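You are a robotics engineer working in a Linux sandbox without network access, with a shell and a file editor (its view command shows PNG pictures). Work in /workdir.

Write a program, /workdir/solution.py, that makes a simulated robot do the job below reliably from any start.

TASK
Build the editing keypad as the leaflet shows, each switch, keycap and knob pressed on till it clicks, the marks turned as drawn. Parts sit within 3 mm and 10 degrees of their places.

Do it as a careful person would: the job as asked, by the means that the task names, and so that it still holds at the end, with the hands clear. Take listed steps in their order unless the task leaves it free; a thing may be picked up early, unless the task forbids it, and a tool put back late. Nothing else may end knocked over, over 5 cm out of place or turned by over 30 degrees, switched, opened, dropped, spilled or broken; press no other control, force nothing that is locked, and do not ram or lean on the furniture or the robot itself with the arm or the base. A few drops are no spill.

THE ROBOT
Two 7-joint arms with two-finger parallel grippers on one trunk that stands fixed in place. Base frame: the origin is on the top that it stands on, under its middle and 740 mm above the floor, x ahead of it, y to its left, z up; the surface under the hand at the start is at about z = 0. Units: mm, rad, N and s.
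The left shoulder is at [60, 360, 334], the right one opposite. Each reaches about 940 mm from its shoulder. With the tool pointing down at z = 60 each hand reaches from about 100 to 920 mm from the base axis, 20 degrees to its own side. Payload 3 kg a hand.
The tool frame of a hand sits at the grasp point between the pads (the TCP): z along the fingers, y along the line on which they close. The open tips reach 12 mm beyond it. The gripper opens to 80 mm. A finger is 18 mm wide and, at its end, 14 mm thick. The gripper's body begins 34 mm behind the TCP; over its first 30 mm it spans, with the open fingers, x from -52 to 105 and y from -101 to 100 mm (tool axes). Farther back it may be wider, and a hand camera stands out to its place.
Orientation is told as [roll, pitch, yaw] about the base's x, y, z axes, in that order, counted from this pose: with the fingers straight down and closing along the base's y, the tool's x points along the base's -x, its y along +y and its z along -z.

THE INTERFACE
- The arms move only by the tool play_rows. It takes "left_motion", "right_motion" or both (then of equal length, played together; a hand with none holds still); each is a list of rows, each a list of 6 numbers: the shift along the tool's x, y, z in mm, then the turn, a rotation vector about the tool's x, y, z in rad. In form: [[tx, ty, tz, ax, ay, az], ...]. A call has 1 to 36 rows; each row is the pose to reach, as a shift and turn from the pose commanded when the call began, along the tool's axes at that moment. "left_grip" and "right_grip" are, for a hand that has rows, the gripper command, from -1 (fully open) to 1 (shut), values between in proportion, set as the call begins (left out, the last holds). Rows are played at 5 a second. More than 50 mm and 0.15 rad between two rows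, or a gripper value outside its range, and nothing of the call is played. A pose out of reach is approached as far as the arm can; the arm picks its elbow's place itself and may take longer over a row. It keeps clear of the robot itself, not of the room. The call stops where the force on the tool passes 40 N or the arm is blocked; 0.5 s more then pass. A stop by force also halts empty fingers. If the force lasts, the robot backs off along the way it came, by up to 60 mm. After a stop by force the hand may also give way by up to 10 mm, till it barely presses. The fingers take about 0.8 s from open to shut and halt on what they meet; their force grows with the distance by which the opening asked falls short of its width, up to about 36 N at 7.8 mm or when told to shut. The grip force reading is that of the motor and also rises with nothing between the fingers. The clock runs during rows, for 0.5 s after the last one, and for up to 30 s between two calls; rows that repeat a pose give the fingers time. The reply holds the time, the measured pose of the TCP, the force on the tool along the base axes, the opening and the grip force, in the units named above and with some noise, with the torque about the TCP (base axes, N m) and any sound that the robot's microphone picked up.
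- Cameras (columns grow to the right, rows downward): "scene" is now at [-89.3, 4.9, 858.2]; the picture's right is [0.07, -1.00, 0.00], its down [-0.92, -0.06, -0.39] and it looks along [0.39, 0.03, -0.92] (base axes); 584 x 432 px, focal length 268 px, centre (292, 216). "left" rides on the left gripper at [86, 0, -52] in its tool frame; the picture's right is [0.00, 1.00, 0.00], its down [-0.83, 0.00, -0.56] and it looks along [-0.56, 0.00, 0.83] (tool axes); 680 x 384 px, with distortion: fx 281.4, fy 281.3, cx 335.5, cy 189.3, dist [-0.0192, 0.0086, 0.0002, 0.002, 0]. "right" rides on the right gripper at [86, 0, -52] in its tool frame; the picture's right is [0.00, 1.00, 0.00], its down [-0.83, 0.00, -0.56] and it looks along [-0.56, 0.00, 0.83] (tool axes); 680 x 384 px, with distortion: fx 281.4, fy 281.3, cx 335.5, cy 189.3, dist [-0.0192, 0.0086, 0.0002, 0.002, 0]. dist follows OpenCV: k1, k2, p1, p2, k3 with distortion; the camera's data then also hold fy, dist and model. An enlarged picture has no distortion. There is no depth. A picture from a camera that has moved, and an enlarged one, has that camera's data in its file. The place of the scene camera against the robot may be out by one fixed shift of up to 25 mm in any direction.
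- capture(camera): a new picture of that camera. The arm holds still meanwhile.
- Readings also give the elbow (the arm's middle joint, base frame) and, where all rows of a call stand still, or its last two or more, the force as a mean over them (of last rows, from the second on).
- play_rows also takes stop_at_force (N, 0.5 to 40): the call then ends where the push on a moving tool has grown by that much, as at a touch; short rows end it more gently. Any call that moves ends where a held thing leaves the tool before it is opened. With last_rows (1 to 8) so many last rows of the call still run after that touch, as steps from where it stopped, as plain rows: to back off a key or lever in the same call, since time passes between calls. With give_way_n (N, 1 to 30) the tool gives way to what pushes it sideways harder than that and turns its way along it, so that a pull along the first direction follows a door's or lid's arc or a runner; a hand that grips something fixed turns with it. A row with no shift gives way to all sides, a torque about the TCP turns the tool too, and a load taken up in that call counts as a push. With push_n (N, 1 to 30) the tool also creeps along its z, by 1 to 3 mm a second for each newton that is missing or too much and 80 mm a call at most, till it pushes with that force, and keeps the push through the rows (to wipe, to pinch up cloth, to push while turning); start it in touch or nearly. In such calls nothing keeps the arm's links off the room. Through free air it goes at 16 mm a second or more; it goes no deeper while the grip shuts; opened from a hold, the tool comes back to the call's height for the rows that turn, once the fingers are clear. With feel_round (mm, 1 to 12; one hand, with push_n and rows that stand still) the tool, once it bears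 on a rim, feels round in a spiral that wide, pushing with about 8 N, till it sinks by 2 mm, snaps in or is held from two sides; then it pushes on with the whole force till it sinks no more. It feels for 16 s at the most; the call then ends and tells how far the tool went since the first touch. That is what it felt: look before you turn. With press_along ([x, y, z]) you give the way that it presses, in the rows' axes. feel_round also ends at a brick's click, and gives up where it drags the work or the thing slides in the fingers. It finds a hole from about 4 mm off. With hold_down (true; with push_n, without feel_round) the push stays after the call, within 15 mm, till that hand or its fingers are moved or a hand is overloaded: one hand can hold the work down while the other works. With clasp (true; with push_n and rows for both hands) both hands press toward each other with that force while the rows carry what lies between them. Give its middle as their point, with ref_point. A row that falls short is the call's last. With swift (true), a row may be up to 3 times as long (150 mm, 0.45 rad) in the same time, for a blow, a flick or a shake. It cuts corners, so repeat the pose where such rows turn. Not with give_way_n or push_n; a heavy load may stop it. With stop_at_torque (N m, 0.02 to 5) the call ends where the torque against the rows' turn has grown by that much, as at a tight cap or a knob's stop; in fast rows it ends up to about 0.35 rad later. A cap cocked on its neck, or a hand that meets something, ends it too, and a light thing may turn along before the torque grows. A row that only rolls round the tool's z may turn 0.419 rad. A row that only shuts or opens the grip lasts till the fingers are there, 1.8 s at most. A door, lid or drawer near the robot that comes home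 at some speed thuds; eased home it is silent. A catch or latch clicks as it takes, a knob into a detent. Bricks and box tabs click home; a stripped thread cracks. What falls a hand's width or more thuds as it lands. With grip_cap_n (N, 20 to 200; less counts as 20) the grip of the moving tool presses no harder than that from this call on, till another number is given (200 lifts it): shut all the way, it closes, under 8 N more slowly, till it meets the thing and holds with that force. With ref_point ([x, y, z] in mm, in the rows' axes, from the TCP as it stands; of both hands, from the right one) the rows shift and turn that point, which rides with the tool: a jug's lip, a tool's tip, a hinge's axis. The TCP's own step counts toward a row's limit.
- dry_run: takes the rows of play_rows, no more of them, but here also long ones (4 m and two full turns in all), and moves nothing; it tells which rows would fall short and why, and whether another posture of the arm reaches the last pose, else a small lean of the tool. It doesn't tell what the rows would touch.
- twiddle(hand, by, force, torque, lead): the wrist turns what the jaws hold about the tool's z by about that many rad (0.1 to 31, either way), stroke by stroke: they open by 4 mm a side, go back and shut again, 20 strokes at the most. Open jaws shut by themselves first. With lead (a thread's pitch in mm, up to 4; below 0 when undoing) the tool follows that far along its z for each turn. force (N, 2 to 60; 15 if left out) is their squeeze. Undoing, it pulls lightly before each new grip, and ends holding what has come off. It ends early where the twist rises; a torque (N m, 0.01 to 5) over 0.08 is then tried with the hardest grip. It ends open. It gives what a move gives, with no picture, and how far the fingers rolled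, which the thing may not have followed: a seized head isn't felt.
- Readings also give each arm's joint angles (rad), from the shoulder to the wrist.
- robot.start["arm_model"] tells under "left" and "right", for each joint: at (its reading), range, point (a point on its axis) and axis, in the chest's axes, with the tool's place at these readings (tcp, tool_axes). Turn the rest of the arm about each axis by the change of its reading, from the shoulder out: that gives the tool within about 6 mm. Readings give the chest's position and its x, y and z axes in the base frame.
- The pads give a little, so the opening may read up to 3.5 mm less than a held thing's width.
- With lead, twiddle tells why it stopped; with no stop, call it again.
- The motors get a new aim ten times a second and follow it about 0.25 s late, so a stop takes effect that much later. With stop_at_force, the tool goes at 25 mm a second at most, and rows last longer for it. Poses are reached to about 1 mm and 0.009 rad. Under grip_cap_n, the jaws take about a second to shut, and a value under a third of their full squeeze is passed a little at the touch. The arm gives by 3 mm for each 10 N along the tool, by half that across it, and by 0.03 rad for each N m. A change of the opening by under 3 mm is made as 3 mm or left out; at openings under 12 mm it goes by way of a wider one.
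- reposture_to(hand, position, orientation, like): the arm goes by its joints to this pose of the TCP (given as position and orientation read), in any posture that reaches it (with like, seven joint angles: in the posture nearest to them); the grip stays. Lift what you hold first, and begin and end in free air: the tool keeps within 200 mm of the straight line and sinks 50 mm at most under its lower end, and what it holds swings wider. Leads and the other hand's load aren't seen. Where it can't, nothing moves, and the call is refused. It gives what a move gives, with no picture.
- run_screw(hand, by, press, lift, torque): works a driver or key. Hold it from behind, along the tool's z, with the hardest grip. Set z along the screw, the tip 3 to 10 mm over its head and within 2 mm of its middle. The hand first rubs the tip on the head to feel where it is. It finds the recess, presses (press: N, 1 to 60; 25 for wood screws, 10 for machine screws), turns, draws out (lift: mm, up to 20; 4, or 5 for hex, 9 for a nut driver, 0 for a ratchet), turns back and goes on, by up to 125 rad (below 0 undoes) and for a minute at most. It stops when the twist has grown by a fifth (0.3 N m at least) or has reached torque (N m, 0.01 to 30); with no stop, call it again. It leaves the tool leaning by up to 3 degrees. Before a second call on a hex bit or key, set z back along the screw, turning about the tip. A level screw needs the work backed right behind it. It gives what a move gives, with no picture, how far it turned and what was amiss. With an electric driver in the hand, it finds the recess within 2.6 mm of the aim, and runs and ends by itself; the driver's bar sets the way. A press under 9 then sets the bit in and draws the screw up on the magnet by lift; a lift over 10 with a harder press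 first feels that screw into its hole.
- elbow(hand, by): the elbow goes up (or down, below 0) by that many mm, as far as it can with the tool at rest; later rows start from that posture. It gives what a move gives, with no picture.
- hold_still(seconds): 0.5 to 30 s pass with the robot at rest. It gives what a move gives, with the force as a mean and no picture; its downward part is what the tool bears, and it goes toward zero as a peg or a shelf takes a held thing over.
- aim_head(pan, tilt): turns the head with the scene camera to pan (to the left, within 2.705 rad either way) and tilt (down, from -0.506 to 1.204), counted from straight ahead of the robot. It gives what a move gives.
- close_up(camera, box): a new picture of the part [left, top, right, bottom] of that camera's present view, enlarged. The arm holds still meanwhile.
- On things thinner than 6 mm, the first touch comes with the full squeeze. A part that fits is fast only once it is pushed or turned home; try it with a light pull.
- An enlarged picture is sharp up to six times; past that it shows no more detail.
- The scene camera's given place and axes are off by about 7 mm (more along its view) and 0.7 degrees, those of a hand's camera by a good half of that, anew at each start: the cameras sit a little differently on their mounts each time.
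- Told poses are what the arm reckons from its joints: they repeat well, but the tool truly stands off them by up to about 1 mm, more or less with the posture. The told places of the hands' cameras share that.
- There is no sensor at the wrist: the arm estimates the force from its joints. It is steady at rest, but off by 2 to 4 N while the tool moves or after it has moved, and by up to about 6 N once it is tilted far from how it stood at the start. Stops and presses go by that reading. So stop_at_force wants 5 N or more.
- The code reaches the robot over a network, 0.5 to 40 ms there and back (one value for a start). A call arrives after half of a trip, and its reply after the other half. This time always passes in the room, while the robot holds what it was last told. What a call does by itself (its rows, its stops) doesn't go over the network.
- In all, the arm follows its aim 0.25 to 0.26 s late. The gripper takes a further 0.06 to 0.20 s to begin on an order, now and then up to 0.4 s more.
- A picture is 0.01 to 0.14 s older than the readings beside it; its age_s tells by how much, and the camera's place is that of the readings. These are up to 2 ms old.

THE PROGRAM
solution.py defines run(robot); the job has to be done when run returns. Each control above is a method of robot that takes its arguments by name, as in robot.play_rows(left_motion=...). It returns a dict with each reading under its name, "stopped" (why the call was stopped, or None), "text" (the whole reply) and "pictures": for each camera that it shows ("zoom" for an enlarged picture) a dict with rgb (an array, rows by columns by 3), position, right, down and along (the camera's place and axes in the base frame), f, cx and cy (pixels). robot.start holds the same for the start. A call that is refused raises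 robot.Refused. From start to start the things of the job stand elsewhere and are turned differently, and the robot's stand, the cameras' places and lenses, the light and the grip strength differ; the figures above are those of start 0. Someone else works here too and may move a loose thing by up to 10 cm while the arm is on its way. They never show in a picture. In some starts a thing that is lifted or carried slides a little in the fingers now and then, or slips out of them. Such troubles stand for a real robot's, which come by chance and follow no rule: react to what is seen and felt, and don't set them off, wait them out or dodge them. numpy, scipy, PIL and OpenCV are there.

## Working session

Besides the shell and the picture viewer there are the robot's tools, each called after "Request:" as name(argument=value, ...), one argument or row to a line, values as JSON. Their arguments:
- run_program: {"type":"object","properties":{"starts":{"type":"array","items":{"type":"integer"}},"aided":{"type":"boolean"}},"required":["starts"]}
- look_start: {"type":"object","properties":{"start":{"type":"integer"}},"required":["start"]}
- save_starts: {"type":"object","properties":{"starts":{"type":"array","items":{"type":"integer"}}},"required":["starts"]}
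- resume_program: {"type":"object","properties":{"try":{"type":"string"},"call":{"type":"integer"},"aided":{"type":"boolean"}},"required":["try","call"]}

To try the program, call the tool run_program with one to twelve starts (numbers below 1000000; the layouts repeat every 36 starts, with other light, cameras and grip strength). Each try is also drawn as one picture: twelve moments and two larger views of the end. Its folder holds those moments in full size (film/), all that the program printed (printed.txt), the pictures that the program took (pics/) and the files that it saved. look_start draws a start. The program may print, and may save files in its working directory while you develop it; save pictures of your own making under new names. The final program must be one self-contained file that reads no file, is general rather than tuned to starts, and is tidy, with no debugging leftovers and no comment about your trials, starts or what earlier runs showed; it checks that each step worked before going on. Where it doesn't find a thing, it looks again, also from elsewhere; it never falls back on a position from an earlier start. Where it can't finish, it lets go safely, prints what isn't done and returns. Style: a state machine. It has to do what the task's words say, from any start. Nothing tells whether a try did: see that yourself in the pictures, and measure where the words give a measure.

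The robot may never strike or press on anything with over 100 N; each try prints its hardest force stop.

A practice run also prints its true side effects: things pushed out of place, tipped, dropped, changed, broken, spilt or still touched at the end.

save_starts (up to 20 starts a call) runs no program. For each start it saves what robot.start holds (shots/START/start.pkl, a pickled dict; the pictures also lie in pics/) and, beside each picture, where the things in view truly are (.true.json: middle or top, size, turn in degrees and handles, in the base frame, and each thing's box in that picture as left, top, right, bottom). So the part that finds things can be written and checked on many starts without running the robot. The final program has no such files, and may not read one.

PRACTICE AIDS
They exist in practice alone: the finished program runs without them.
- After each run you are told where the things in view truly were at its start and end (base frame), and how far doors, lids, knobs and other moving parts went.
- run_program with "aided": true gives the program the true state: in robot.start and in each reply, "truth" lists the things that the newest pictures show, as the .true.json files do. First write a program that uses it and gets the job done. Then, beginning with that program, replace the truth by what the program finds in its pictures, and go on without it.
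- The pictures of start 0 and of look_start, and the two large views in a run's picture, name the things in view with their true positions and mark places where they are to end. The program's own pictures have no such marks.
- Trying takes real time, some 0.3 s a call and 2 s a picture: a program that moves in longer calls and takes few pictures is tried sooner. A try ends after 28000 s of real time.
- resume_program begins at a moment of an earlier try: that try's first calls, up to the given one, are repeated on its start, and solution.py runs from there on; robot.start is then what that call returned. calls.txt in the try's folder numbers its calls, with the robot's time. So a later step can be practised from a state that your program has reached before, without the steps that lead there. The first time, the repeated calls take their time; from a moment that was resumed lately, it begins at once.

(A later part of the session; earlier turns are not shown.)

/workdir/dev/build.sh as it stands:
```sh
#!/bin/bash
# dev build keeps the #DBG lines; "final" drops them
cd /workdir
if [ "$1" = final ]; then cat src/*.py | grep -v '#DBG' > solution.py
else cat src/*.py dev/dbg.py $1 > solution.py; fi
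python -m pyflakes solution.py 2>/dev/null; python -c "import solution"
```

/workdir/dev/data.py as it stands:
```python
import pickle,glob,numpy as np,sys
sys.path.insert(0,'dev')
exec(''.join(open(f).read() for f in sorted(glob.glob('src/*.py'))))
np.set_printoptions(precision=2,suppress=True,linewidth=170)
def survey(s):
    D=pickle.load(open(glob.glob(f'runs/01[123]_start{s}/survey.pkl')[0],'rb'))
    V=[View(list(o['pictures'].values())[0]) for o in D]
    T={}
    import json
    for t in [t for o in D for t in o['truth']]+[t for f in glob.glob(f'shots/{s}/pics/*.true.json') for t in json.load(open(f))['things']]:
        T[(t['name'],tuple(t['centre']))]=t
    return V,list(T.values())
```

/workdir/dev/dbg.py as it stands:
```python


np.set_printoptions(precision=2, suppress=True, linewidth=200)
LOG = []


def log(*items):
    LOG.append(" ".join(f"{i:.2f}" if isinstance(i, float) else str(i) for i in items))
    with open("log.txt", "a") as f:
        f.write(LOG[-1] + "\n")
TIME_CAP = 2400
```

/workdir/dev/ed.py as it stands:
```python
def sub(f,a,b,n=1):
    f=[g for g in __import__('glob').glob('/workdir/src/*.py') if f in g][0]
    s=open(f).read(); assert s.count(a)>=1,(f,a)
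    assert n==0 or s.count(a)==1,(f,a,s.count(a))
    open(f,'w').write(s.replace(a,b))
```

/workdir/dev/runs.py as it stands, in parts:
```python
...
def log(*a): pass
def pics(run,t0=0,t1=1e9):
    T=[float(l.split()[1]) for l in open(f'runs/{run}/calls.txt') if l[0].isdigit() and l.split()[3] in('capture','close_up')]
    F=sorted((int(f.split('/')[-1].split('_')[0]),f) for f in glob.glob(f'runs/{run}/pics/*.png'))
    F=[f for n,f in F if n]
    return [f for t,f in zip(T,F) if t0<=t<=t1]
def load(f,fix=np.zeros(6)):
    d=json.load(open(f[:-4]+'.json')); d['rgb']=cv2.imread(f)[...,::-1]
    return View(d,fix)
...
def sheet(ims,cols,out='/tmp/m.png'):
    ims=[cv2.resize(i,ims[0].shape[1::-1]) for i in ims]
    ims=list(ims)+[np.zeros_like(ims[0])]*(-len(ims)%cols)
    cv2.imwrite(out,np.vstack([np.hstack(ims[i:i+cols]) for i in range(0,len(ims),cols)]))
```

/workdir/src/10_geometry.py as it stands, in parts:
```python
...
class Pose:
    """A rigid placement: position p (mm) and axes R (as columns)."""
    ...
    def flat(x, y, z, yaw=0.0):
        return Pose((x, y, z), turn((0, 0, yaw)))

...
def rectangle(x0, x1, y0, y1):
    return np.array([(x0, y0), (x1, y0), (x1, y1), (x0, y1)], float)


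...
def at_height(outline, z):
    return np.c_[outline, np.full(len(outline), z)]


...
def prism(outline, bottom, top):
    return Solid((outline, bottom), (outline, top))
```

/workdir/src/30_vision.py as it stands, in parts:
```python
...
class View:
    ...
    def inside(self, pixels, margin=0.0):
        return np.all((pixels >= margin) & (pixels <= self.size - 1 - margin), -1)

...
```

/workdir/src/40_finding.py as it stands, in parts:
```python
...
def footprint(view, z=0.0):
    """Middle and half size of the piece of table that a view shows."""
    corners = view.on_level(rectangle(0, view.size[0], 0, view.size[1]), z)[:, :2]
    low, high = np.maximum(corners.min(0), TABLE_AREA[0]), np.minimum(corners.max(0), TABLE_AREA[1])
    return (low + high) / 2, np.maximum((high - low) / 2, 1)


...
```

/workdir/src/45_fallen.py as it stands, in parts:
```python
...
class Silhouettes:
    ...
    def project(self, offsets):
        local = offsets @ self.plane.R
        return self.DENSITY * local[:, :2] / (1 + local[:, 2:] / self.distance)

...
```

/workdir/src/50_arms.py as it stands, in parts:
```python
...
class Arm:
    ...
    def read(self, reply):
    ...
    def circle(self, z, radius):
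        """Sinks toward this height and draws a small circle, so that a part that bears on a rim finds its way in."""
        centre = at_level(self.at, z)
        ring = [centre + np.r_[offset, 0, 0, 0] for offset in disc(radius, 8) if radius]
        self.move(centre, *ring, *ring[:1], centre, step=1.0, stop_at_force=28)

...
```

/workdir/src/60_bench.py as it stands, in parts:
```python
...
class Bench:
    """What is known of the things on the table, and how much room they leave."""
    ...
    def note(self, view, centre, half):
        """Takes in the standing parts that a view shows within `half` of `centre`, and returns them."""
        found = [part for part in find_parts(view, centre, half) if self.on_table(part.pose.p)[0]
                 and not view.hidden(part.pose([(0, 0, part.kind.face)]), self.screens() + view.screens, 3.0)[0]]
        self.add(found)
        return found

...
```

```bash
cd /workdir && cat src/80_builder.py
```

```text
# ---------------------------------------------------------------- the state machine

IN_HAND = np.array([1.5, 1.5, 1.0, 0.015, 0.015, 0.05])
# For the first and the later searches: the faintest suspect that is followed up, and the poorest fit that is believed.
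STANDARDS = ((0.15, 0.61), (0.08, 0.54), (0.04, 0.47))
PATIENCE = 40  # how many plans in a row may fail to fill a slot


class Builder(Crew):
    """Each state does one step, checks it, and returns the next state."""

    def __init__(self, robot):
        super().__init__(robot)
        self.job, self.fresh, self.clue = None, [], (HIDDEN_ZONES[0], False)
        self.plans, self.searches, self.surveys, self.fumbles = 0, 0, 0, 0

    def run(self):
        state, after_errors = self.clear_view, [self.recover] * 3 + [self.finish, None]
        while state:
            log(state.__name__, max(arm.time for arm in self.arms))  #DBG
            if max(arm.time for arm in self.arms) > TIME_CAP and state == self.choose: state = self.finish  #DBG
            try:
                state = state()
            except (self.robot.Refused, ArithmeticError, ValueError) as error:
                print(f"The step {state.__name__} broke off: {error}")
                print(__import__("traceback").format_exc())  #DBG
                state = after_errors.pop(0)
        undone = [slot.name for slot in self.bench.empty_slots()]
        print("Not done: " + ", ".join(undone) if undone else "The keypad is built.")

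    def setback(self, at, state):
        self.planner.setbacks.append(at)
        return state

    # ---- getting to know the bench

    def clear_view(self):
        """Draws the hands back over the leaflet's top and parks them out of the scene camera's way,
        the left one clear of the wall beside the table."""
        left, right = self.arms
        self.plans += 1
        if not all(arm.draw_back(LEAFLET_HEIGHT + TIPS + 17) for arm in self.arms):
            return self.clear_view if self.plans < 4 else None
        self.plans = 0
        right.reposture(right.park)
        self.robot.aim_head(pan=0.0, tilt=1.2)
        self.bench.right_edge = find_edge(self.scene())
        left.park[1] = min(left.park[1], self.bench.right_edge + TABLE_WIDTH - 75)
        left.reposture(left.park)
        return self.find_case

    def find_case(self):
        """Finds the case with the scene camera and then with a hand's, and learns from it how both sit."""
        self.use(None)
        self.plans += 1
        bench, whole, shape = self.bench, self.scene(), case_shape(self.bench.slots)
        bench.leaflet = find_leaflet(whole) or bench.leaflet
        for guess in guess_case(whole, np.array([280.0, 60.0]), (220, 360)):
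            bench.case, box = guess, zoom_box(whole, guess(at_height(CASE_RIM, PLATE_Z)), 15)
            before = fit_case(self.scene(box), shape, [guess], 20.0)
            if (before or self.plans > 1) and self.look_at_case():
                break
        else:
            return self.find_case if self.plans < 4 else self.finish
        self.use(None)
        close = self.scene(box)
        after = before and fit_case(close, shape, [before], 20.0)
        fixed = after and apart(before, after) < 2 and calibrate([(close, after)], shape, bench.case, SCENE_LEEWAY)
        if not fixed or np.linalg.norm(fixed[0][:3]) > 50:
            return self.find_case if self.plans < 4 else self.survey
        self.scene_fix = fixed[0]
        whole = self.scene()
        bench.right_edge, leaflet = find_edge(whole), find_leaflet(whole)
        if leaflet:
            bench.leaflet, bench.leaflet_margin = leaflet, 9.0
        log("    scene", bench.right_edge, self.scene_fix[:3], np.degrees(self.scene_fix[3:]), "leaflet", leaflet and (leaflet.p, float(np.degrees(leaflet.yaw))))  #DBG
        return self.survey

    def survey(self):
        """Looks the whole table over, and forgets what was thought to be there or to be out of reach."""
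        self.bench.parts, self.bench.daring = [], 2.0 * self.surveys
        self.surveys, self.searches = self.surveys + 1, 0
        self.calibrate_hands()
        self.scan_table()
        list(self.scan_hidden_zones())
        for planner in self.planners.values():
            planner.setbacks.clear()
        return self.choose

    def search(self):
        """Looks for the missing parts. One that turns out to sit in its slot only needs a push."""
        bench, known = self.bench, list(self.bench.parts)
        self.searches = 0 if self.hunt(*self.clue, *STANDARDS[self.searches]) else self.searches + 1
        self.clue = (self.clue[0], False)
        self.fresh = [part for part in bench.parts if part not in known]
        for part, slot in itertools.product(self.fresh, bench.empty_slots()):
            if bench.sits_in(part, slot):
                bench.parts.remove(part)
                for arm in self.arms_for(part.middle):
                    for goal in self.planners[arm].over_slot(slot, bench.case):
                        if self.use(arm) and self.go(goal):
                            self.job = Job(part, Grip(goal, part.kind.width), goal, slot)
                            return self.push_home
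        return self.choose

    # ---- planning

    def in_reach(self, slots, case, margin=0.0):
        """Whether some hand gets at each of these slots of a case at this pose."""
        return all(any(planner.over_slot(slot, case, margin) for planner in self.planners.values()) for slot in slots)

    def steps_left(self, part, pose):
        """How many shifts a part at this pose needs before it can be fitted: none if a hand can take it straight
        to its slot, one if a hand can take it squarely at all, else two."""
        moved, planners = Part(part.kind, pose, part.score), self.planners.values()
        if not moved.standing or not any(any(planner.takes(moved, part)) for planner in planners):
            return 2
        return 0 if any(any(planner.placings(moved, self.bench.empty_slots(), part)) for planner in planners) else 1

    def drawback(self, part, bound=3):
        """A function that tells how bad it is to leave a part at a pose; with `bound` steps left, it won't do."""
        @functools.lru_cache(None)
        def standing_at(x, y, yaw):
            steps = self.steps_left(part, Pose.flat(x, y, 0, yaw))
            return 6 * steps if steps < bound else np.inf

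        return lambda pose: standing_at(*pose.p[:2].round(), round(pose.yaw, 1)) if pose.R[2, 2] > 0.98 else 0

    def shifts(self, parts, cases=(), to_fit=False):
        """The choices of moving one of these parts to a free spot; if that is `to_fit` it, to a better one."""
        for part in parts:
            drawback = self.drawback(part, max(1, self.steps_left(part, part.pose)) if to_fit else 3)
            yield functools.partial(Planner.shifting, part=part, spots=self.bench.free_spots(part, cases),
                                    drawback=drawback)

    def slides(self, places):
        """The choices of sliding the case to one of these places that is in reach, or of clearing its way."""
        bench = self.bench
        for margin in (20, 5):
            targets = (case for case in places if self.in_reach(bench.empty_slots(), case, margin))
            for target in sorted(itertools.islice(targets, 10), key=lambda case: len(bench.in_the_way(case))):
                if bench.in_the_way(target):
                    yield from self.shifts(bench.in_the_way(target), [target])
                else:
                    yield functools.partial(Planner.sliding, target=target)

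    def slides_into_reach(self):
        """The choices that bring the case to where the hands get at all its empty slots, if they don't now."""
        if not self.in_reach(self.bench.empty_slots(), self.bench.case):
            yield from self.slides(list(self.bench.case_places()))

    def clearings(self, part):
        """The choices that make room for a hand at a part: moving other parts aside, or else the case."""
        def leaves_room(case, points):
            return min(clearances(points, [(KEYPAD_BODY, case)])) > 0

        bench, planners = self.bench, self.planners.values()
        ways = (sweep(grip.at, grip.gape, True) for grip in part_grips(part)
                if any(planner.reaches(grip.at) for planner in planners) and bench.hand_room(grip.at, grip.gape) > 0)
        ways = [points[points[:, 2] < 66] for points in ways if bench.fixed_room(points) > 0]
        log("    stuck", part.kind.name, part.middle, len(ways))  #DBG
        blockers = [bench.blockers(points, part) for points in ways if leaves_room(bench.case, points)]
        yield from self.shifts(min(filter(None, blockers), key=len, default=[]))
        if part.bottom < 3 and len(blockers) < 0.7 * len(ways):
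            ways = ways[::len(ways) // 12 + 1]
            yield from self.slides([case for case in bench.case_places()
                                    if all(leaves_room(case, points) for points in ways)])

    def choices(self):
        """What could be done next, the most pressing first, each as a function that gives a planner's jobs."""
        bench = self.bench
        fallen = [part for part in bench.parts if not part.standing]
        slots = [slot for slot in bench.next_slots() if self.in_reach([slot], bench.case)
                 and all(np.linalg.norm(part.middle - bench.middle_of(slot)) > 36 for part in fallen)]
        wanted = [part for part in bench.parts if part.standing and any(slot.kind is part.kind for slot in slots)]
        nudges = [functools.partial(Planner.nudging, part=part) for part in fallen if bench.perches(part)]
        yield from nudges if self.fumbles > 1 else []
        yield from self.shifts(fallen + bench.neighbours(fallen))
        yield from nudges
        yield from self.slides_into_reach()
        yield functools.partial(Planner.fitting, parts=wanted, slots=slots)
        yield from self.slides_into_reach()  # a slot may just have proved to be out of reach
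        yield from self.shifts(wanted, to_fit=True)
        yield from self.shifts(bench.neighbours(wanted))
        for part in fallen + wanted:
            yield from self.clearings(part)

    def choose(self):
        """Picks the next job and the arm for it."""
        bench = self.bench
        self.plans += 1
        if not bench.empty_slots() or self.plans > PATIENCE:
            return self.finish
        if bench.missing() and self.searches < len(STANDARDS) and all(part.standing for part in bench.parts):
            return self.search
        for choice in self.choices():
            costs = {arm: job.cost + 0.7 * (arm is not self.arm) for arm in self.arms_for(bench.case.p)
                     for job in itertools.islice(choice(self.planners[arm]), 1)}
            for arm in sorted(costs, key=costs.get):
                self.job = self.use(arm) and self.planner.first_possible(choice(self.planner))
                if self.job:
                    log("  JOB", arm.side, self.job.part.kind.name if self.job.part else "case", self.job.grip.at, "->", self.job.slot and self.job.slot.name, self.job.goal, len(self.job.way))  #DBG
                    return (self.approach if self.job.grip.width else self.nudge) if self.job.part else self.slide
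        return self.survey if self.surveys < 4 else self.finish

    # ---- moving things

    def lower(self, at):
        """Brings the fingers gently down to a stance; tells whether they got there, or nearly."""
        arm = self.arm
        if arm.move(backed(at, 24), step=15) and arm.creep(at, (10, 0), (1.2, 1.2, 0.5)):
            return True
        nearly = arm.pose.p[2] - at[2] <= 2
        if nearly:
            arm.move(at_level(arm.at, arm.pose.p[2] + 0.7))
        return nearly

    def close_on(self, grip):
        """Lowers the fingers round a thing and shuts them; tells whether they hold it."""
        arm = self.arm
        if not self.lower(grip.at):
            return False
        arm.grip(0)
        log("    gripped", arm.pose.p[2] - grip.at[2], arm.width)  #DBG
        rode_up = arm.pose.p[2] - grip.at[2] > 3.5
        return arm.holding and 0.65 * grip.width < arm.width < grip.opening - 3 and not rode_up

    def release(self, height=CARRY):
        self.arm.grip(self.job.grip.opening)
        self.arm.rise(height)

    def slide(self):
        """Takes the case by its shafts and slides it over the table."""
        arm, job, before = self.arm, self.job, self.bench.case
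        there = arm.move(*job.way, rest=1, opening=job.grip.gape) and self.measure_case(arm.look())
        if there and apart(before, self.bench.case) > 3:
            return self.choose
        if there and self.close_on(job.grip):
            arm.move(raised(arm.at, 1.5))
            arm.move(raised(job.goal, 1.5), rest=1, step=5, stop_at_force=18)
            arm.touch_down(job.goal[2] + 0.5)
            moved = arm.pose @ pose_of(job.grip.at).inverse() @ before
            self.bench.case = Pose.flat(*moved.p[:2], before.p[2], moved.yaw)
        self.release(90)
        self.look_at_case()
        for each in self.arms:
            each.calibrated = False
        self.calibrate_hands()
        return self.setback(job.grip.at, self.choose)

    def nudge(self):
        """Pushes a part that the fingers get no hold of out of its corner."""
        arm, job, self.fumbles = self.arm, self.job, 0
        if arm.move(*job.way, rest=1, opening=0) and self.lower(job.grip.at):
            arm.move(at_level(job.goal, arm.at[2]), step=4, stop_at_force=10)
            log("    nudged", arm.pose.p - job.goal[:3])  #DBG
        arm.rise()
        return self.lose

    def approach(self):
        """Goes over the part and looks whether it is still there."""
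        arm, job, bench, part, planned = self.arm, self.job, self.bench, self.job.part, self.job.grip.at
        if not arm.move(*job.way, rest=1, opening=job.grip.gape):
            return self.setback(job.grip.at, self.choose)
        found = part.standing and bench.recognise(arm.look([part.middle], 32), part)
        if found and not found.standing:
            return self.choose
        if found:
            log("    seen", found.pose.p - part.pose.p, found.score)  #DBG
            job.follow(found)
        elif part.standing and part not in self.fresh:
            log("    not there")  #DBG
            return self.lose
        for at in (job.grip.at, planned):
            if apart(pose_of(at), pose_of(job.grip.at), 10) < 2 and not arm.trouble([at]):
                job.grip.at = at
                if bench.room(at, job.grip.gape, job.part) > -1:
                    return self.take
        return self.setback(planned, self.choose)

    def take(self):
        arm, job = self.arm, self.job
        if not self.close_on(job.grip):
            self.fumbles += 1
            self.release()
            return self.lose
        self.fumbles = 0
        job.held = arm.pose.inverse() @ job.part.pose
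        job.held.p[1] = job.grip.holding(job.part.pose).p[1]
        self.bench.forget(job.part)
        return self.carry

    def lose(self):
        """The part isn't where it was thought to be, and the ones next to it may have been moved as well."""
        for part in [self.job.part] + self.bench.neighbours([self.job.part]):
            self.bench.forget(part)
        self.clue = (self.job.part.middle, True)
        return self.setback(self.job.grip.at, self.choose)

    def carry(self):
        arm, job = self.arm, self.job
        if arm.rise(hover(arm.at)[2]) and (job.slot and arm.slouches or not self.planner.way(job.goal)):
            self.go_ready()
        if arm.stopped or not self.go(job.goal, step=25) or not arm.holding:
            return self.mishap
        return self.aim if job.slot else self.set_down

    def mishap(self):
        """The part has left the fingers, or can't be brought to its goal."""
        arm, job = self.arm, self.job
        arm.move(arm.at, rest=2)
        log("    MISHAP", arm.width, arm.pose.p)  #DBG
        if not arm.holding:
            self.clue = (arm.pose.p * (1, 1, 0), False)
            arm.move(at_level(arm.at, max(100, arm.at[2])))
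            return self.choose
        self.planner.setbacks.append(job.goal)
        job.slot, job.tries = None, job.tries + 1
        if job.tries > 9:
            job.goal = at_level(arm.at, job.grip.at[2])
            return self.set_down
        spots, drawback = self.bench.free_spots(job.part), self.drawback(job.part)
        goals = self.planner.landings(job.part, job.held, job.grip.opening, job.goal[4], spots, drawback)
        job.goal = next((goal for goal in goals if self.planner.way(goal)), job.grip.at)
        return self.setback(job.goal, self.carry) if job.goal is job.grip.at else self.carry

    def set_down(self):
        """Lowers the part till it touches, lets go and looks how it stands."""
        arm, job = self.arm, self.job
        if arm.creep(job.goal, (6,), 3.0):
            arm.touch_down(job.goal[2] - 0.3)
        if arm.pose.p[2] > job.goal[2] + 9 and job.tries < 9:
            return self.mishap
        middle = (arm.pose @ job.held)(job.part.kind.middle)
        self.release()
        self.fresh = self.bench.note(arm.look([middle], 32), middle, (40, 40))
        self.clue = self.clue if self.fresh else (middle, True)
        log("    set down", middle, [(part.kind.name, part.pose.p) for part in self.fresh])  #DBG
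        return self.choose

    # ---- fitting a part

    def aim(self):
        """Measures how the part sits in the fingers and where its slot is, and brings the two together."""
        arm, job, slot, kind = self.arm, self.job, self.job.slot, self.job.slot.kind
        view = arm.look([arm.pose(job.held.p) + 6 * UP], 15)
        pose, edges = fit([view], kind.shape, view.tool @ job.held, IN_HAND, (2.5, 1.2, 0.6, 0.5))
        held = view.tool.inverse() @ pose
        log("    held", held.p - job.held.p, np.degrees(job.held.step_to(held)[3:]), agreement(edges, pose, kind is not KNOB), agreement(edges, pose, False), held.p)  #DBG
        if likeness(kind, pose, edges) < 0.67 or pose.tilt > 0.08 or abs(held.p[0]) > 4:
            return self.mishap
        view = arm.look()
        view.screens.append((kind.body, pose))
        if not (self.measure_case(view) or job.case_seen):
            job.case_seen = self.look_at_case()
            return self.carry if job.case_seen and arm.holding else self.mishap
        case, job.case_seen, job.tries = self.bench.case, False, job.tries + 1
        yaw = arm.pose.yaw + wrap(case.yaw - (pose if kind.period else arm.pose).yaw, kind.period or np.pi)
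        job.goal = stance(case((*slot.home.p[:2], slot.rim)) - tool_pose((0, 0, 0), yaw)(held.p), yaw)
        if job.tries > 5 or self.bench.room(job.goal, job.grip.opening) < -0.5 or arm.trouble([job.goal]):
            return self.mishap
        if apart(pose_of(hover(job.goal)), arm.pose) > 15:
            return self.carry
        job.held = held
        if not arm.move(raised(job.goal, 9), step=15):
            return self.mishap
        arm.creep(job.goal, (6, 4, 2), (0.45, 0.45, 1.0), held.p)
        return self.press if arm.holding and arm.pose.p[2] < job.goal[2] + 4 else self.mishap

    def press(self):
        """Sets the part on its slot with a light touch, rubs it into the opening if need be, and pushes.
        The fingers meet the plate before a switch is home, so that is only started here."""
        arm, job, slot = self.arm, self.job, self.job.slot
        rim, partly = job.goal[2], slot.kind is SWITCH
        depth = min(2.6, job.held.p[2] - TIPS - 0.6) if partly else slot.rim - slot.home.p[2] + 1.5

        def entered():
            return arm.clicked or arm.pose.p[2] < rim - depth

        arm.clicked = False
        arm.touch_down(rim - 5)
        log("    touch", rim - arm.pose.p[2], arm.clicked, depth)  #DBG
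        for radius, force in ((0, 22), (1.2, 25), (2.3, 28), (3.4, 31)):
            if (radius or partly) and arm.holding and not entered():
                arm.circle(min(rim - min(depth + 2, 4), arm.pose.p[2] - 1), radius)
                log("    circle", rim - arm.pose.p[2], arm.clicked, arm.force, arm.pose.p[:2] - job.goal[:2])  #DBG
            if not partly and arm.holding and not entered() and arm.pose.p[2] < rim - 1.1:
                arm.touch_down(rim - depth - 0.55 * force, force)
                log("    push", rim - arm.pose.p[2], arm.clicked, arm.force)  #DBG
        if not entered():
            job.tries += 1
            return self.aim if arm.rise(hover(job.goal)[2]) and arm.holding else self.mishap
        job.goal[:2] = arm.pose.p[:2]
        if not arm.clicked:
            arm.move(at_level(job.goal, arm.pose.p[2] + 0.6))
        self.release(CARRY if arm.clicked else rim + slot.kind.top - slot.kind.tips + 2)
        return self.check if arm.clicked else self.push_home

    def push_home(self):
        """Pushes on top of the part with the shut fingers till it clicks."""
        arm, job, slot = self.arm, self.job, self.job.slot
        home = self.bench.case.p[2] + slot.home.p[2] + slot.kind.top + TIPS
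        arm.clicked = False
        arm.move(at_level(job.goal, home + 6), step=15)
        arm.grip(0)
        for force in (22, 32):
            if not arm.clicked:
                arm.touch_down(home - 14, force)
                log("    home", arm.pose.p[2] - home, arm.clicked, arm.force)  #DBG
                level = arm.pose.p[2]
                arm.rise(home + 3)
        arm.move(at_level(arm.at, CARRY + 10), rest=1, opening=job.grip.opening)
        if arm.clicked or level < home + 0.7:
            return self.check
        self.clue = (self.bench.middle_of(slot), True)
        return self.choose

    def check(self):
        """Looks whether the part sits in its slot as the leaflet shows. In doubt, it finds the case anew
        and looks from other sides."""
        bench, slot = self.bench, self.job.slot
        slot.filled = True
        if not bench.shows(self.arm.look([bench.middle_of(slot)], 20), slot):
            views = self.views_of(bench.middle_of(slot), 85, 20, 3) if self.look_at_case() else []
            slot.filled, self.clue = any(bench.shows(view, slot) for view in views), (bench.middle_of(slot), True)
        if slot.filled:
            self.plans, self.surveys, bench.daring = 0, 1, 0.0
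        return self.choose

    # ---- stopping

    def recover(self):
        """Takes up the work afresh after a step has broken off."""
        self.finish()
        return self.survey if self.surveys else self.clear_view

    def finish(self):
        """Puts down whatever is still held and takes the hands away."""
        arm = self.arm
        if arm and arm.holding:
            if self.job.part:
                self.go(self.job.grip.at)
            arm.touch_down(self.job.grip.at[2])
            self.release()
        self.use(None)
        return None


def run(robot):
    Builder(robot).run()
```

```bash
cd /workdir && cp -r src /tmp/src_bak_045 && python - <<'E'
import sys
sys.path.insert(0,'dev')
from ed import sub
sub('75_', '''HIDDEN_ZONES = np.array([(220.0, 400.0, 0.0), (110.0, 0.0, 0.0), (220.0, -430.0, 0.0)])
''', '''HIDDEN_ZONES = np.array([(220.0, 400.0, 0.0), (110.0, 0.0, 0.0), (220.0, -430.0, 0.0)])
MAST_SHADE = prism(rectangle(0, 100, -40, 40), 0, 20)  # here that camera sees the mast's dark top, not the table
''')
sub('75_', '''        for view in views:
            bench.note(view, *footprint(view))
''', '''        for view in views:
            view.screens = [(MAST_SHADE, Pose())]
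            bench.note(view, *footprint(view))
''')
E
dev/build.sh; cat dev/runs.py; ls shots | tr '\n' ' '; grep -l "parts \[.*('knob', 8[0-9], -1[0-9])" runs/04*/log.txt
```

```text
exec(open('/workdir/dev/data.py').read())
import json,re
def log(*a): pass
def pics(run,t0=0,t1=1e9):
    T=[float(l.split()[1]) for l in open(f'runs/{run}/calls.txt') if l[0].isdigit() and l.split()[3] in('capture','close_up')]
    F=sorted((int(f.split('/')[-1].split('_')[0]),f) for f in glob.glob(f'runs/{run}/pics/*.png'))
    F=[f for n,f in F if n]
    return [f for t,f in zip(T,F) if t0<=t<=t1]
def load(f,fix=np.zeros(6)):
    d=json.load(open(f[:-4]+'.json')); d['rgb']=cv2.imread(f)[...,::-1]
    return View(d,fix)
def fixes(run):
    F={}
    for l in open(f'runs/{run}/log.txt'):
        if l.split()[:1]==['fix']:
            n=[float(v) for v in re.findall(r'-?\d+\.?\d*',l)]; F[l.split()[1]]=np.r_[n[1:4],np.radians(n[4:7])]
    return F
def overlay(view,shape,pose,crop=None,k=1):
    im=cv2.resize(view.image[...,::-1].astype(np.uint8),None,fx=k,fy=k,interpolation=cv2.INTER_CUBIC)
    e=Edges(view,shape,pose)
    for p,m in zip(view.project(pose(e.points)),e.marked):
        cv2.circle(im,tuple(np.round(((p+.5)*k-.5)*16).astype(int)),14,(0,255,0) if m else (0,0,255),-1,cv2.LINE_AA,4)
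    if crop:
        c=(view.project(pose((0,0,6)))+.5)*k; h=crop*view.scale(pose.p)*k
        im=cv2.resize(cv2.getRectSubPix(im,(int(2*h),int(2*h)),tuple(map(float,c))),(400,400),interpolation=cv2.INTER_AREA)
    return im
def sheet(ims,cols,out='/tmp/m.png'):
    ims=[cv2.resize(i,ims[0].shape[1::-1]) for i in ims]
    ims=list(ims)+[np.zeros_like(ims[0])]*(-len(ims)%cols)
    cv2.imwrite(out,np.vstack([np.hstack(ims[i:i+cols]) for i in range(0,len(ims),cols)]))
0 1 10 11 12 13 14 15 16 17 18 19 2 3 4 5 6 7 8 9 runs/041_start259/log.txt
runs/045_start58/log.txt
```

```bash
cd /workdir && grep -n "parts \[.*('knob', 8[0-9], -1[0-9])" runs/045_start58/log.txt | cut -c1-600; grep -n -B8 "parts \[.*('knob', 8[0-9], -1[0-9])" runs/045_start58/log.txt | cut -c1-200 | head -30; head -60 runs/045_start58/calls.txt | cut -c1-150
```

```text
559:    parts [('knob', 81, -18), ('knob', 402, 263)] []
551-choose 976.30
552-      x right [122.37  72.02  54.72  -2.35   0.  ] 1 row 8, 9, 10 (row 8: the arm would meet the robot's body; short by 22.0 mm and 1.484 rad; another posture of the arm reaches the last pose)
553-      x right [122.37  72.02  54.72  -2.35   0.  ] 3 row 10, 11, 12, 13, 14 (row 10: the arm would meet the robot's body; short by 0.0 mm and 0.942 rad; another posture of the arm reaches the last
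554-      x right [122.37  72.02  54.72  -2.35   0.  ] 1 row 8, 9, 10 (row 8: the arm would meet the robot's body; short by 21.0 mm and 1.414 rad; another posture of the arm reaches the last pose)
555-      x right [122.37  72.02  54.72  -2.35   0.  ] 3 row 10, 11, 12, 13, 14 (row 10: the arm would meet the robot's body; short by 0.0 mm and 0.873 rad; another posture of the arm reaches the last
556-    stuck knob [402.37 263.42   8.9 ] 1256
557-survey 986.20
558-    case [185.45 103.87   1.43] -134.44 [-0.43 -0.06  1.21]
559:    parts [('knob', 81, -18), ('knob', 402, 263)] []
1 4.2 s play_rows
2 5.7 s play_rows
3 7.3 s reposture_to
4 8.6 s aim_head
5 8.6 s capture
6 11.5 s reposture_to
7 11.6 s capture
8 12.2 s close_up
9 15.6 s reposture_to
10 15.7 s dry_run
11 18.5 s play_rows
12 18.5 s capture
13 18.6 s dry_run
14 21.7 s play_rows
15 21.8 s capture
16 21.9 s dry_run
17 26.5 s play_rows
18 26.5 s capture
19 26.6 s dry_run
20 29.0 s play_rows
21 29.0 s capture
22 29.1 s dry_run
23 32.7 s play_rows
24 34.3 s reposture_to
25 34.4 s dry_run
26 39.3 s play_rows
27 39.4 s capture
28 39.5 s dry_run
29 42.4 s play_rows
30 42.4 s capture
31 44.7 s dry_run
32 49.8 s play_rows
33 49.9 s close_up
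34 50.0 s dry_run
35 52.7 s play_rows
36 53.8 s reposture_to
37 57.0 s reposture_to
38 57.1 s close_up
39 57.2 s capture
40 60.9 s reposture_to
41 60.9 s dry_run
42 63.5 s play_rows
43 63.5 s capture
44 63.6 s dry_run
45 66.8 s play_rows
46 66.8 s capture
47 66.9 s dry_run
48 71.0 s play_rows
49 71.1 s capture
50 71.2 s dry_run
51 75.3 s play_rows
52 75.4 s capture
53 75.5 s dry_run
54 78.4 s play_rows
55 78.5 s capture
56 81.7 s dry_run
57 81.7 s dry_run
58 81.8 s dry_run
59 81.9 s dry_run
60 83.6 s play_rows
```

```bash
cd /workdir && cat dev/data.py | head -20; grep -n "scene " runs/045_start58/log.txt | head -3; cat > /tmp/t_ph.py <<'E'
exec(open('/workdir/dev/runs.py').read())
run='045_start58'
L=[l for l in open(f'runs/{run}/log.txt') if l.split()[:1]==['scene']][-1]
n=[float(v) for v in re.findall(r'-?\d+\.?\d*',L)]
fix=np.r_[n[1:4],np.radians(n[4:7])]
F=pics(run,986,1000)
print(len(F))
b=Bench([np.array([60,360.]),np.array([60,-360.])]); b.case=Pose.flat(185.45,103.87,1.43,np.radians(-134.44)); b.right_edge=n[0]
ims=[]
for f in F:
    v=load(f,fix)
    if v.camera.p[2]<700 or v.focal[0]<1000: continue
    if not v.inside(v.project(np.array([81,-18,9.])),20): continue
    for scr in ([],[(MAST_SHADE,Pose())]):
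        v.screens=scr; b.parts=[]
        print(f,len(scr),[(p.kind.name,p.pose.p.round()) for p in b.note(v,*footprint(v))])
    im=v.image[...,::-1].astype(np.uint8).copy()
    cv2.polylines(im,[v.project(at_height(rectangle(0,100,-40,40),20)).astype(np.int32)],True,(0,255,0),1)
    cv2.circle(im,tuple(v.project(np.array([81,-18,9.])).astype(int).tolist()),20,(0,0,255),1)
    ims.append(im)
sheet(ims,2)
E
python /tmp/t_ph.py
```

```text
import pickle,glob,numpy as np,sys
sys.path.insert(0,'dev')
exec(''.join(open(f).read() for f in sorted(glob.glob('src/*.py'))))
np.set_printoptions(precision=2,suppress=True,linewidth=170)
def survey(s):
    D=pickle.load(open(glob.glob(f'runs/01[123]_start{s}/survey.pkl')[0],'rb'))
    V=[View(list(o['pictures'].values())[0]) for o in D]
    T={}
    import json
    for t in [t for o in D for t in o['truth']]+[t for f in glob.glob(f'shots/{s}/pics/*.true.json') for t in json.load(open(f))['things']]:
        T[(t['name'],tuple(t['centre']))]=t
    return V,list(T.values())
29:    scene -526.00 [ 4.69 -8.74  7.94] [ 0.14  0.26 -0.08] leaflet (array([500.9 ,  76.54,   0.  ]), -2.0024478506481493)
0Traceback (most recent call last):
  File "/tmp/t_ph.py", line 21, in <module>
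    sheet(ims,2)
    ~~~~~^^^^^^^
  File "<string>", line 29, in sheet
IndexError: list index out of range
```

```bash
cd /workdir && ls runs/045_start58/pics | wc -l; ls runs/045_start58/pics | tail -8; awk '$4=="capture"||$4=="close_up"' runs/045_start58/calls.txt | wc -l; tail -3 runs/045_start58/calls.txt; ls runs/045_start58; sed -n 540,600p runs/045_start58/log.txt | cut -c1-190
```

```text
356
983_right.json
983_right.png
986_right.json
986_right.png
992_right.json
992_right.png
995_right.json
995_right.png
175
1111 1263.2 s play_rows
1112 1264.0 s reposture_to
1113 1267.3 s reposture_to
calls.txt
film
film.png
log.txt
pics
printed.txt
solution.py
    creep [-1.13 -0.56  0.02] [-0.27 -0.17 -0.08]
    gripped -0.08 21.10
carry 950.50
set_down 954.40
    creep [-1.27 -0.43 -0.38] [ 0.2  -0.23 -0.05]
   . left 959.50 stopped in row 5 (left hand): the force on the tool changed by as much as was asked; the commanded pose now lies on the row's line, as far along as the tool got None [404.9 
    set down [402.26 262.91   8.81] []
choose 962.00
search 962.00
    case [185.88 103.93   0.22] -134.44 [ 0.99 -1.84 -0.19]
    suspects [(1.0, 402, 262, 8)]
choose 976.30
      x right [122.37  72.02  54.72  -2.35   0.  ] 1 row 8, 9, 10 (row 8: the arm would meet the robot's body; short by 22.0 mm and 1.484 rad; another posture of the arm reaches the last pos
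      x right [122.37  72.02  54.72  -2.35   0.  ] 3 row 10, 11, 12, 13, 14 (row 10: the arm would meet the robot's body; short by 0.0 mm and 0.942 rad; another posture of the arm reaches th
      x right [122.37  72.02  54.72  -2.35   0.  ] 1 row 8, 9, 10 (row 8: the arm would meet the robot's body; short by 21.0 mm and 1.414 rad; another posture of the arm reaches the last pos
      x right [122.37  72.02  54.72  -2.35   0.  ] 3 row 10, 11, 12, 13, 14 (row 10: the arm would meet the robot's body; short by 0.0 mm and 0.873 rad; another posture of the arm reaches th
    stuck knob [402.37 263.42   8.9 ] 1256
survey 986.20
    case [185.45 103.87   1.43] -134.44 [-0.43 -0.06  1.21]
    parts [('knob', 81, -18), ('knob', 402, 263)] []
choose 1021.60
  JOB right case [125.94  71.95  41.5    0.     0.  ] -> None [140.94  86.95  41.5    0.     0.  ] 1
slide 1032.80
    case [186.04 104.13   0.41] -134.50 [ 0.59  0.26 -1.02]
choose 1040.30
    case [185.87 103.86   0.26] -134.47 [-0.18 -0.27 -0.16]
    case [185.35 104.01   0.51] -134.39 [-0.52  0.15  0.25]
    case [186.1  104.17   0.31] -134.50 [ 0.75  0.16 -0.2 ]
    case [185.8  103.84   0.46] -134.52 [-0.3  -0.33  0.16]
    case [186.17 103.87   0.41] -134.52 [ 0.37  0.03 -0.05]
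    case [185.35 104.01   0.28] -134.44 [-0.82  0.14 -0.13]
    agreed [0.99, 1.0, 0.99, 0.95, 1.0, 0.95]
    fix right 6 [ 1.69 -0.25  6.31] [ 0.09  0.06 -0.16] [185.79 104.05   0.01] -134.35 0.02 True
    case [185.82 104.06  -0.08] -134.34 [ 0.03  0.01 -0.08]
    case [185.46 104.12   0.17] -134.27 [-0.36  0.06  0.25]
    case [185.92 104.09  -0.  ] -134.37 [ 0.46 -0.03 -0.17]
    case [185.82 104.07   0.13] -134.42 [-0.1  -0.02  0.13]
    case [185.97 103.83   0.08] -134.39 [ 0.16 -0.25 -0.05]
    case [185.44 103.78   0.01] -134.32 [-0.54 -0.05 -0.07]
    agreed [0.99, 1.0, 0.99, 0.95, 1.0, 0.95]
    fix right 6 [ 1.69 -0.25  6.31] [ 0.09  0.06 -0.16] [185.79 104.05   0.01] -134.35 0.02 True
    case [185.82 104.06  -0.08] -134.34 [ 0.03  0.01 -0.08]
    case [185.47 104.12   0.17] -134.27 [-0.36  0.06  0.25]
    case [185.92 104.09  -0.  ] -134.37 [ 0.45 -0.03 -0.17]
    case [185.82 104.07   0.13] -134.41 [-0.1  -0.02  0.13]
    case [185.97 103.83   0.08] -134.39 [ 0.16 -0.25 -0.05]
    case [185.44 103.78   0.01] -134.32 [-0.54 -0.05 -0.07]
    agreed [0.99, 1.0, 0.99, 0.95, 1.0, 0.95]
    fix right 6 [ 1.69 -0.25  6.31] [ 0.09  0.06 -0.16] [185.8  104.05   0.01] -134.35 0.02 True
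  JOB right knob [ 82.32 -18.6   18.58   2.88  -0.5 ] -> None [250.25 -40.24  18.58   2.37  -0.5 ] 1
approach 1065.20
    not there
lose 1078.70
choose 1078.70
  JOB right case [122.34  72.04  41.5    1.05   0.  ] -> None [137.34  87.04  41.5    1.05   0.  ] 1
slide 1087.20
    case [185.47 103.62   0.09] -134.39 [-0.32 -0.43  0.08]
    creep [ 0.36  0.86 -0.4 ] [ 0.17 -0.11 -0.1 ]
    gripped -0.40 5.80
    case [201.62 118.08   0.22] -135.64 [ 0.01 -1.77  0.21]
choose 1101.70
```

```bash
cd /workdir && awk '$2>985 && $2<1025' runs/045_start58/calls.txt | head -50; ls runs/045_start58/pics | grep -E '^(9[0-9][0-9]|10[0-9][0-9])_.*png' | tr '\n' ' '
```

```text
885 986.2 s reposture_to
886 986.3 s dry_run
887 986.4 s dry_run
888 986.4 s dry_run
889 986.5 s dry_run
890 986.6 s dry_run
891 986.6 s dry_run
892 1016.7 s dry_run
893 1017.6 s play_rows
894 1018.4 s reposture_to
895 1021.6 s reposture_to
896 1021.7 s capture
897 1021.7 s close_up
898 1021.8 s close_up
899 1021.9 s close_up
900 1021.9 s close_up
901 1022.0 s close_up
902 1022.0 s close_up
903 1022.0 s close_up
904 1022.1 s close_up
905 1022.1 s close_up
906 1022.2 s close_up
907 1022.2 s close_up
908 1022.3 s close_up
909 1022.3 s close_up
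1000_zoom.png 1007_right.png 1019_zoom.png 1022_right.png 1025_right.png 1028_right.png 1031_right.png 1037_right.png 1040_right.png 1044_zoom.png 1061_zoom.png 1064_zoom.png 1082_zoom.png 1088_zoom.png 1091_zoom.png 1095_zoom.png 900_zoom.png 911_zoom.png 925_zoom.png 931_zoom.png 934_zoom.png 951_scene.png 952_zoom.png 953_zoom.png 954_zoom.png 955_zoom.png 956_zoom.png 957_zoom.png 958_zoom.png 959_zoom.png 960_zoom.png 961_zoom.png 962_zoom.png 963_zoom.png 964_zoom.png 969_right.png 974_zoom.png 977_right.png 980_right.png 983_right.png 986_right.png 992_right.png 995_right.png 
```

```bash
cd /workdir && sed -i 's/pics(run,986,1000)/pics(run,1021,1023)/' /tmp/t_ph.py && python /tmp/t_ph.py
```

```text
14
runs/045_start58/pics/952_zoom.png 0 []
runs/045_start58/pics/952_zoom.png 1 []
runs/045_start58/pics/963_zoom.png 0 [('knob', array([ 82., -19.,  -0.]))]
runs/045_start58/pics/963_zoom.png 1 []
```

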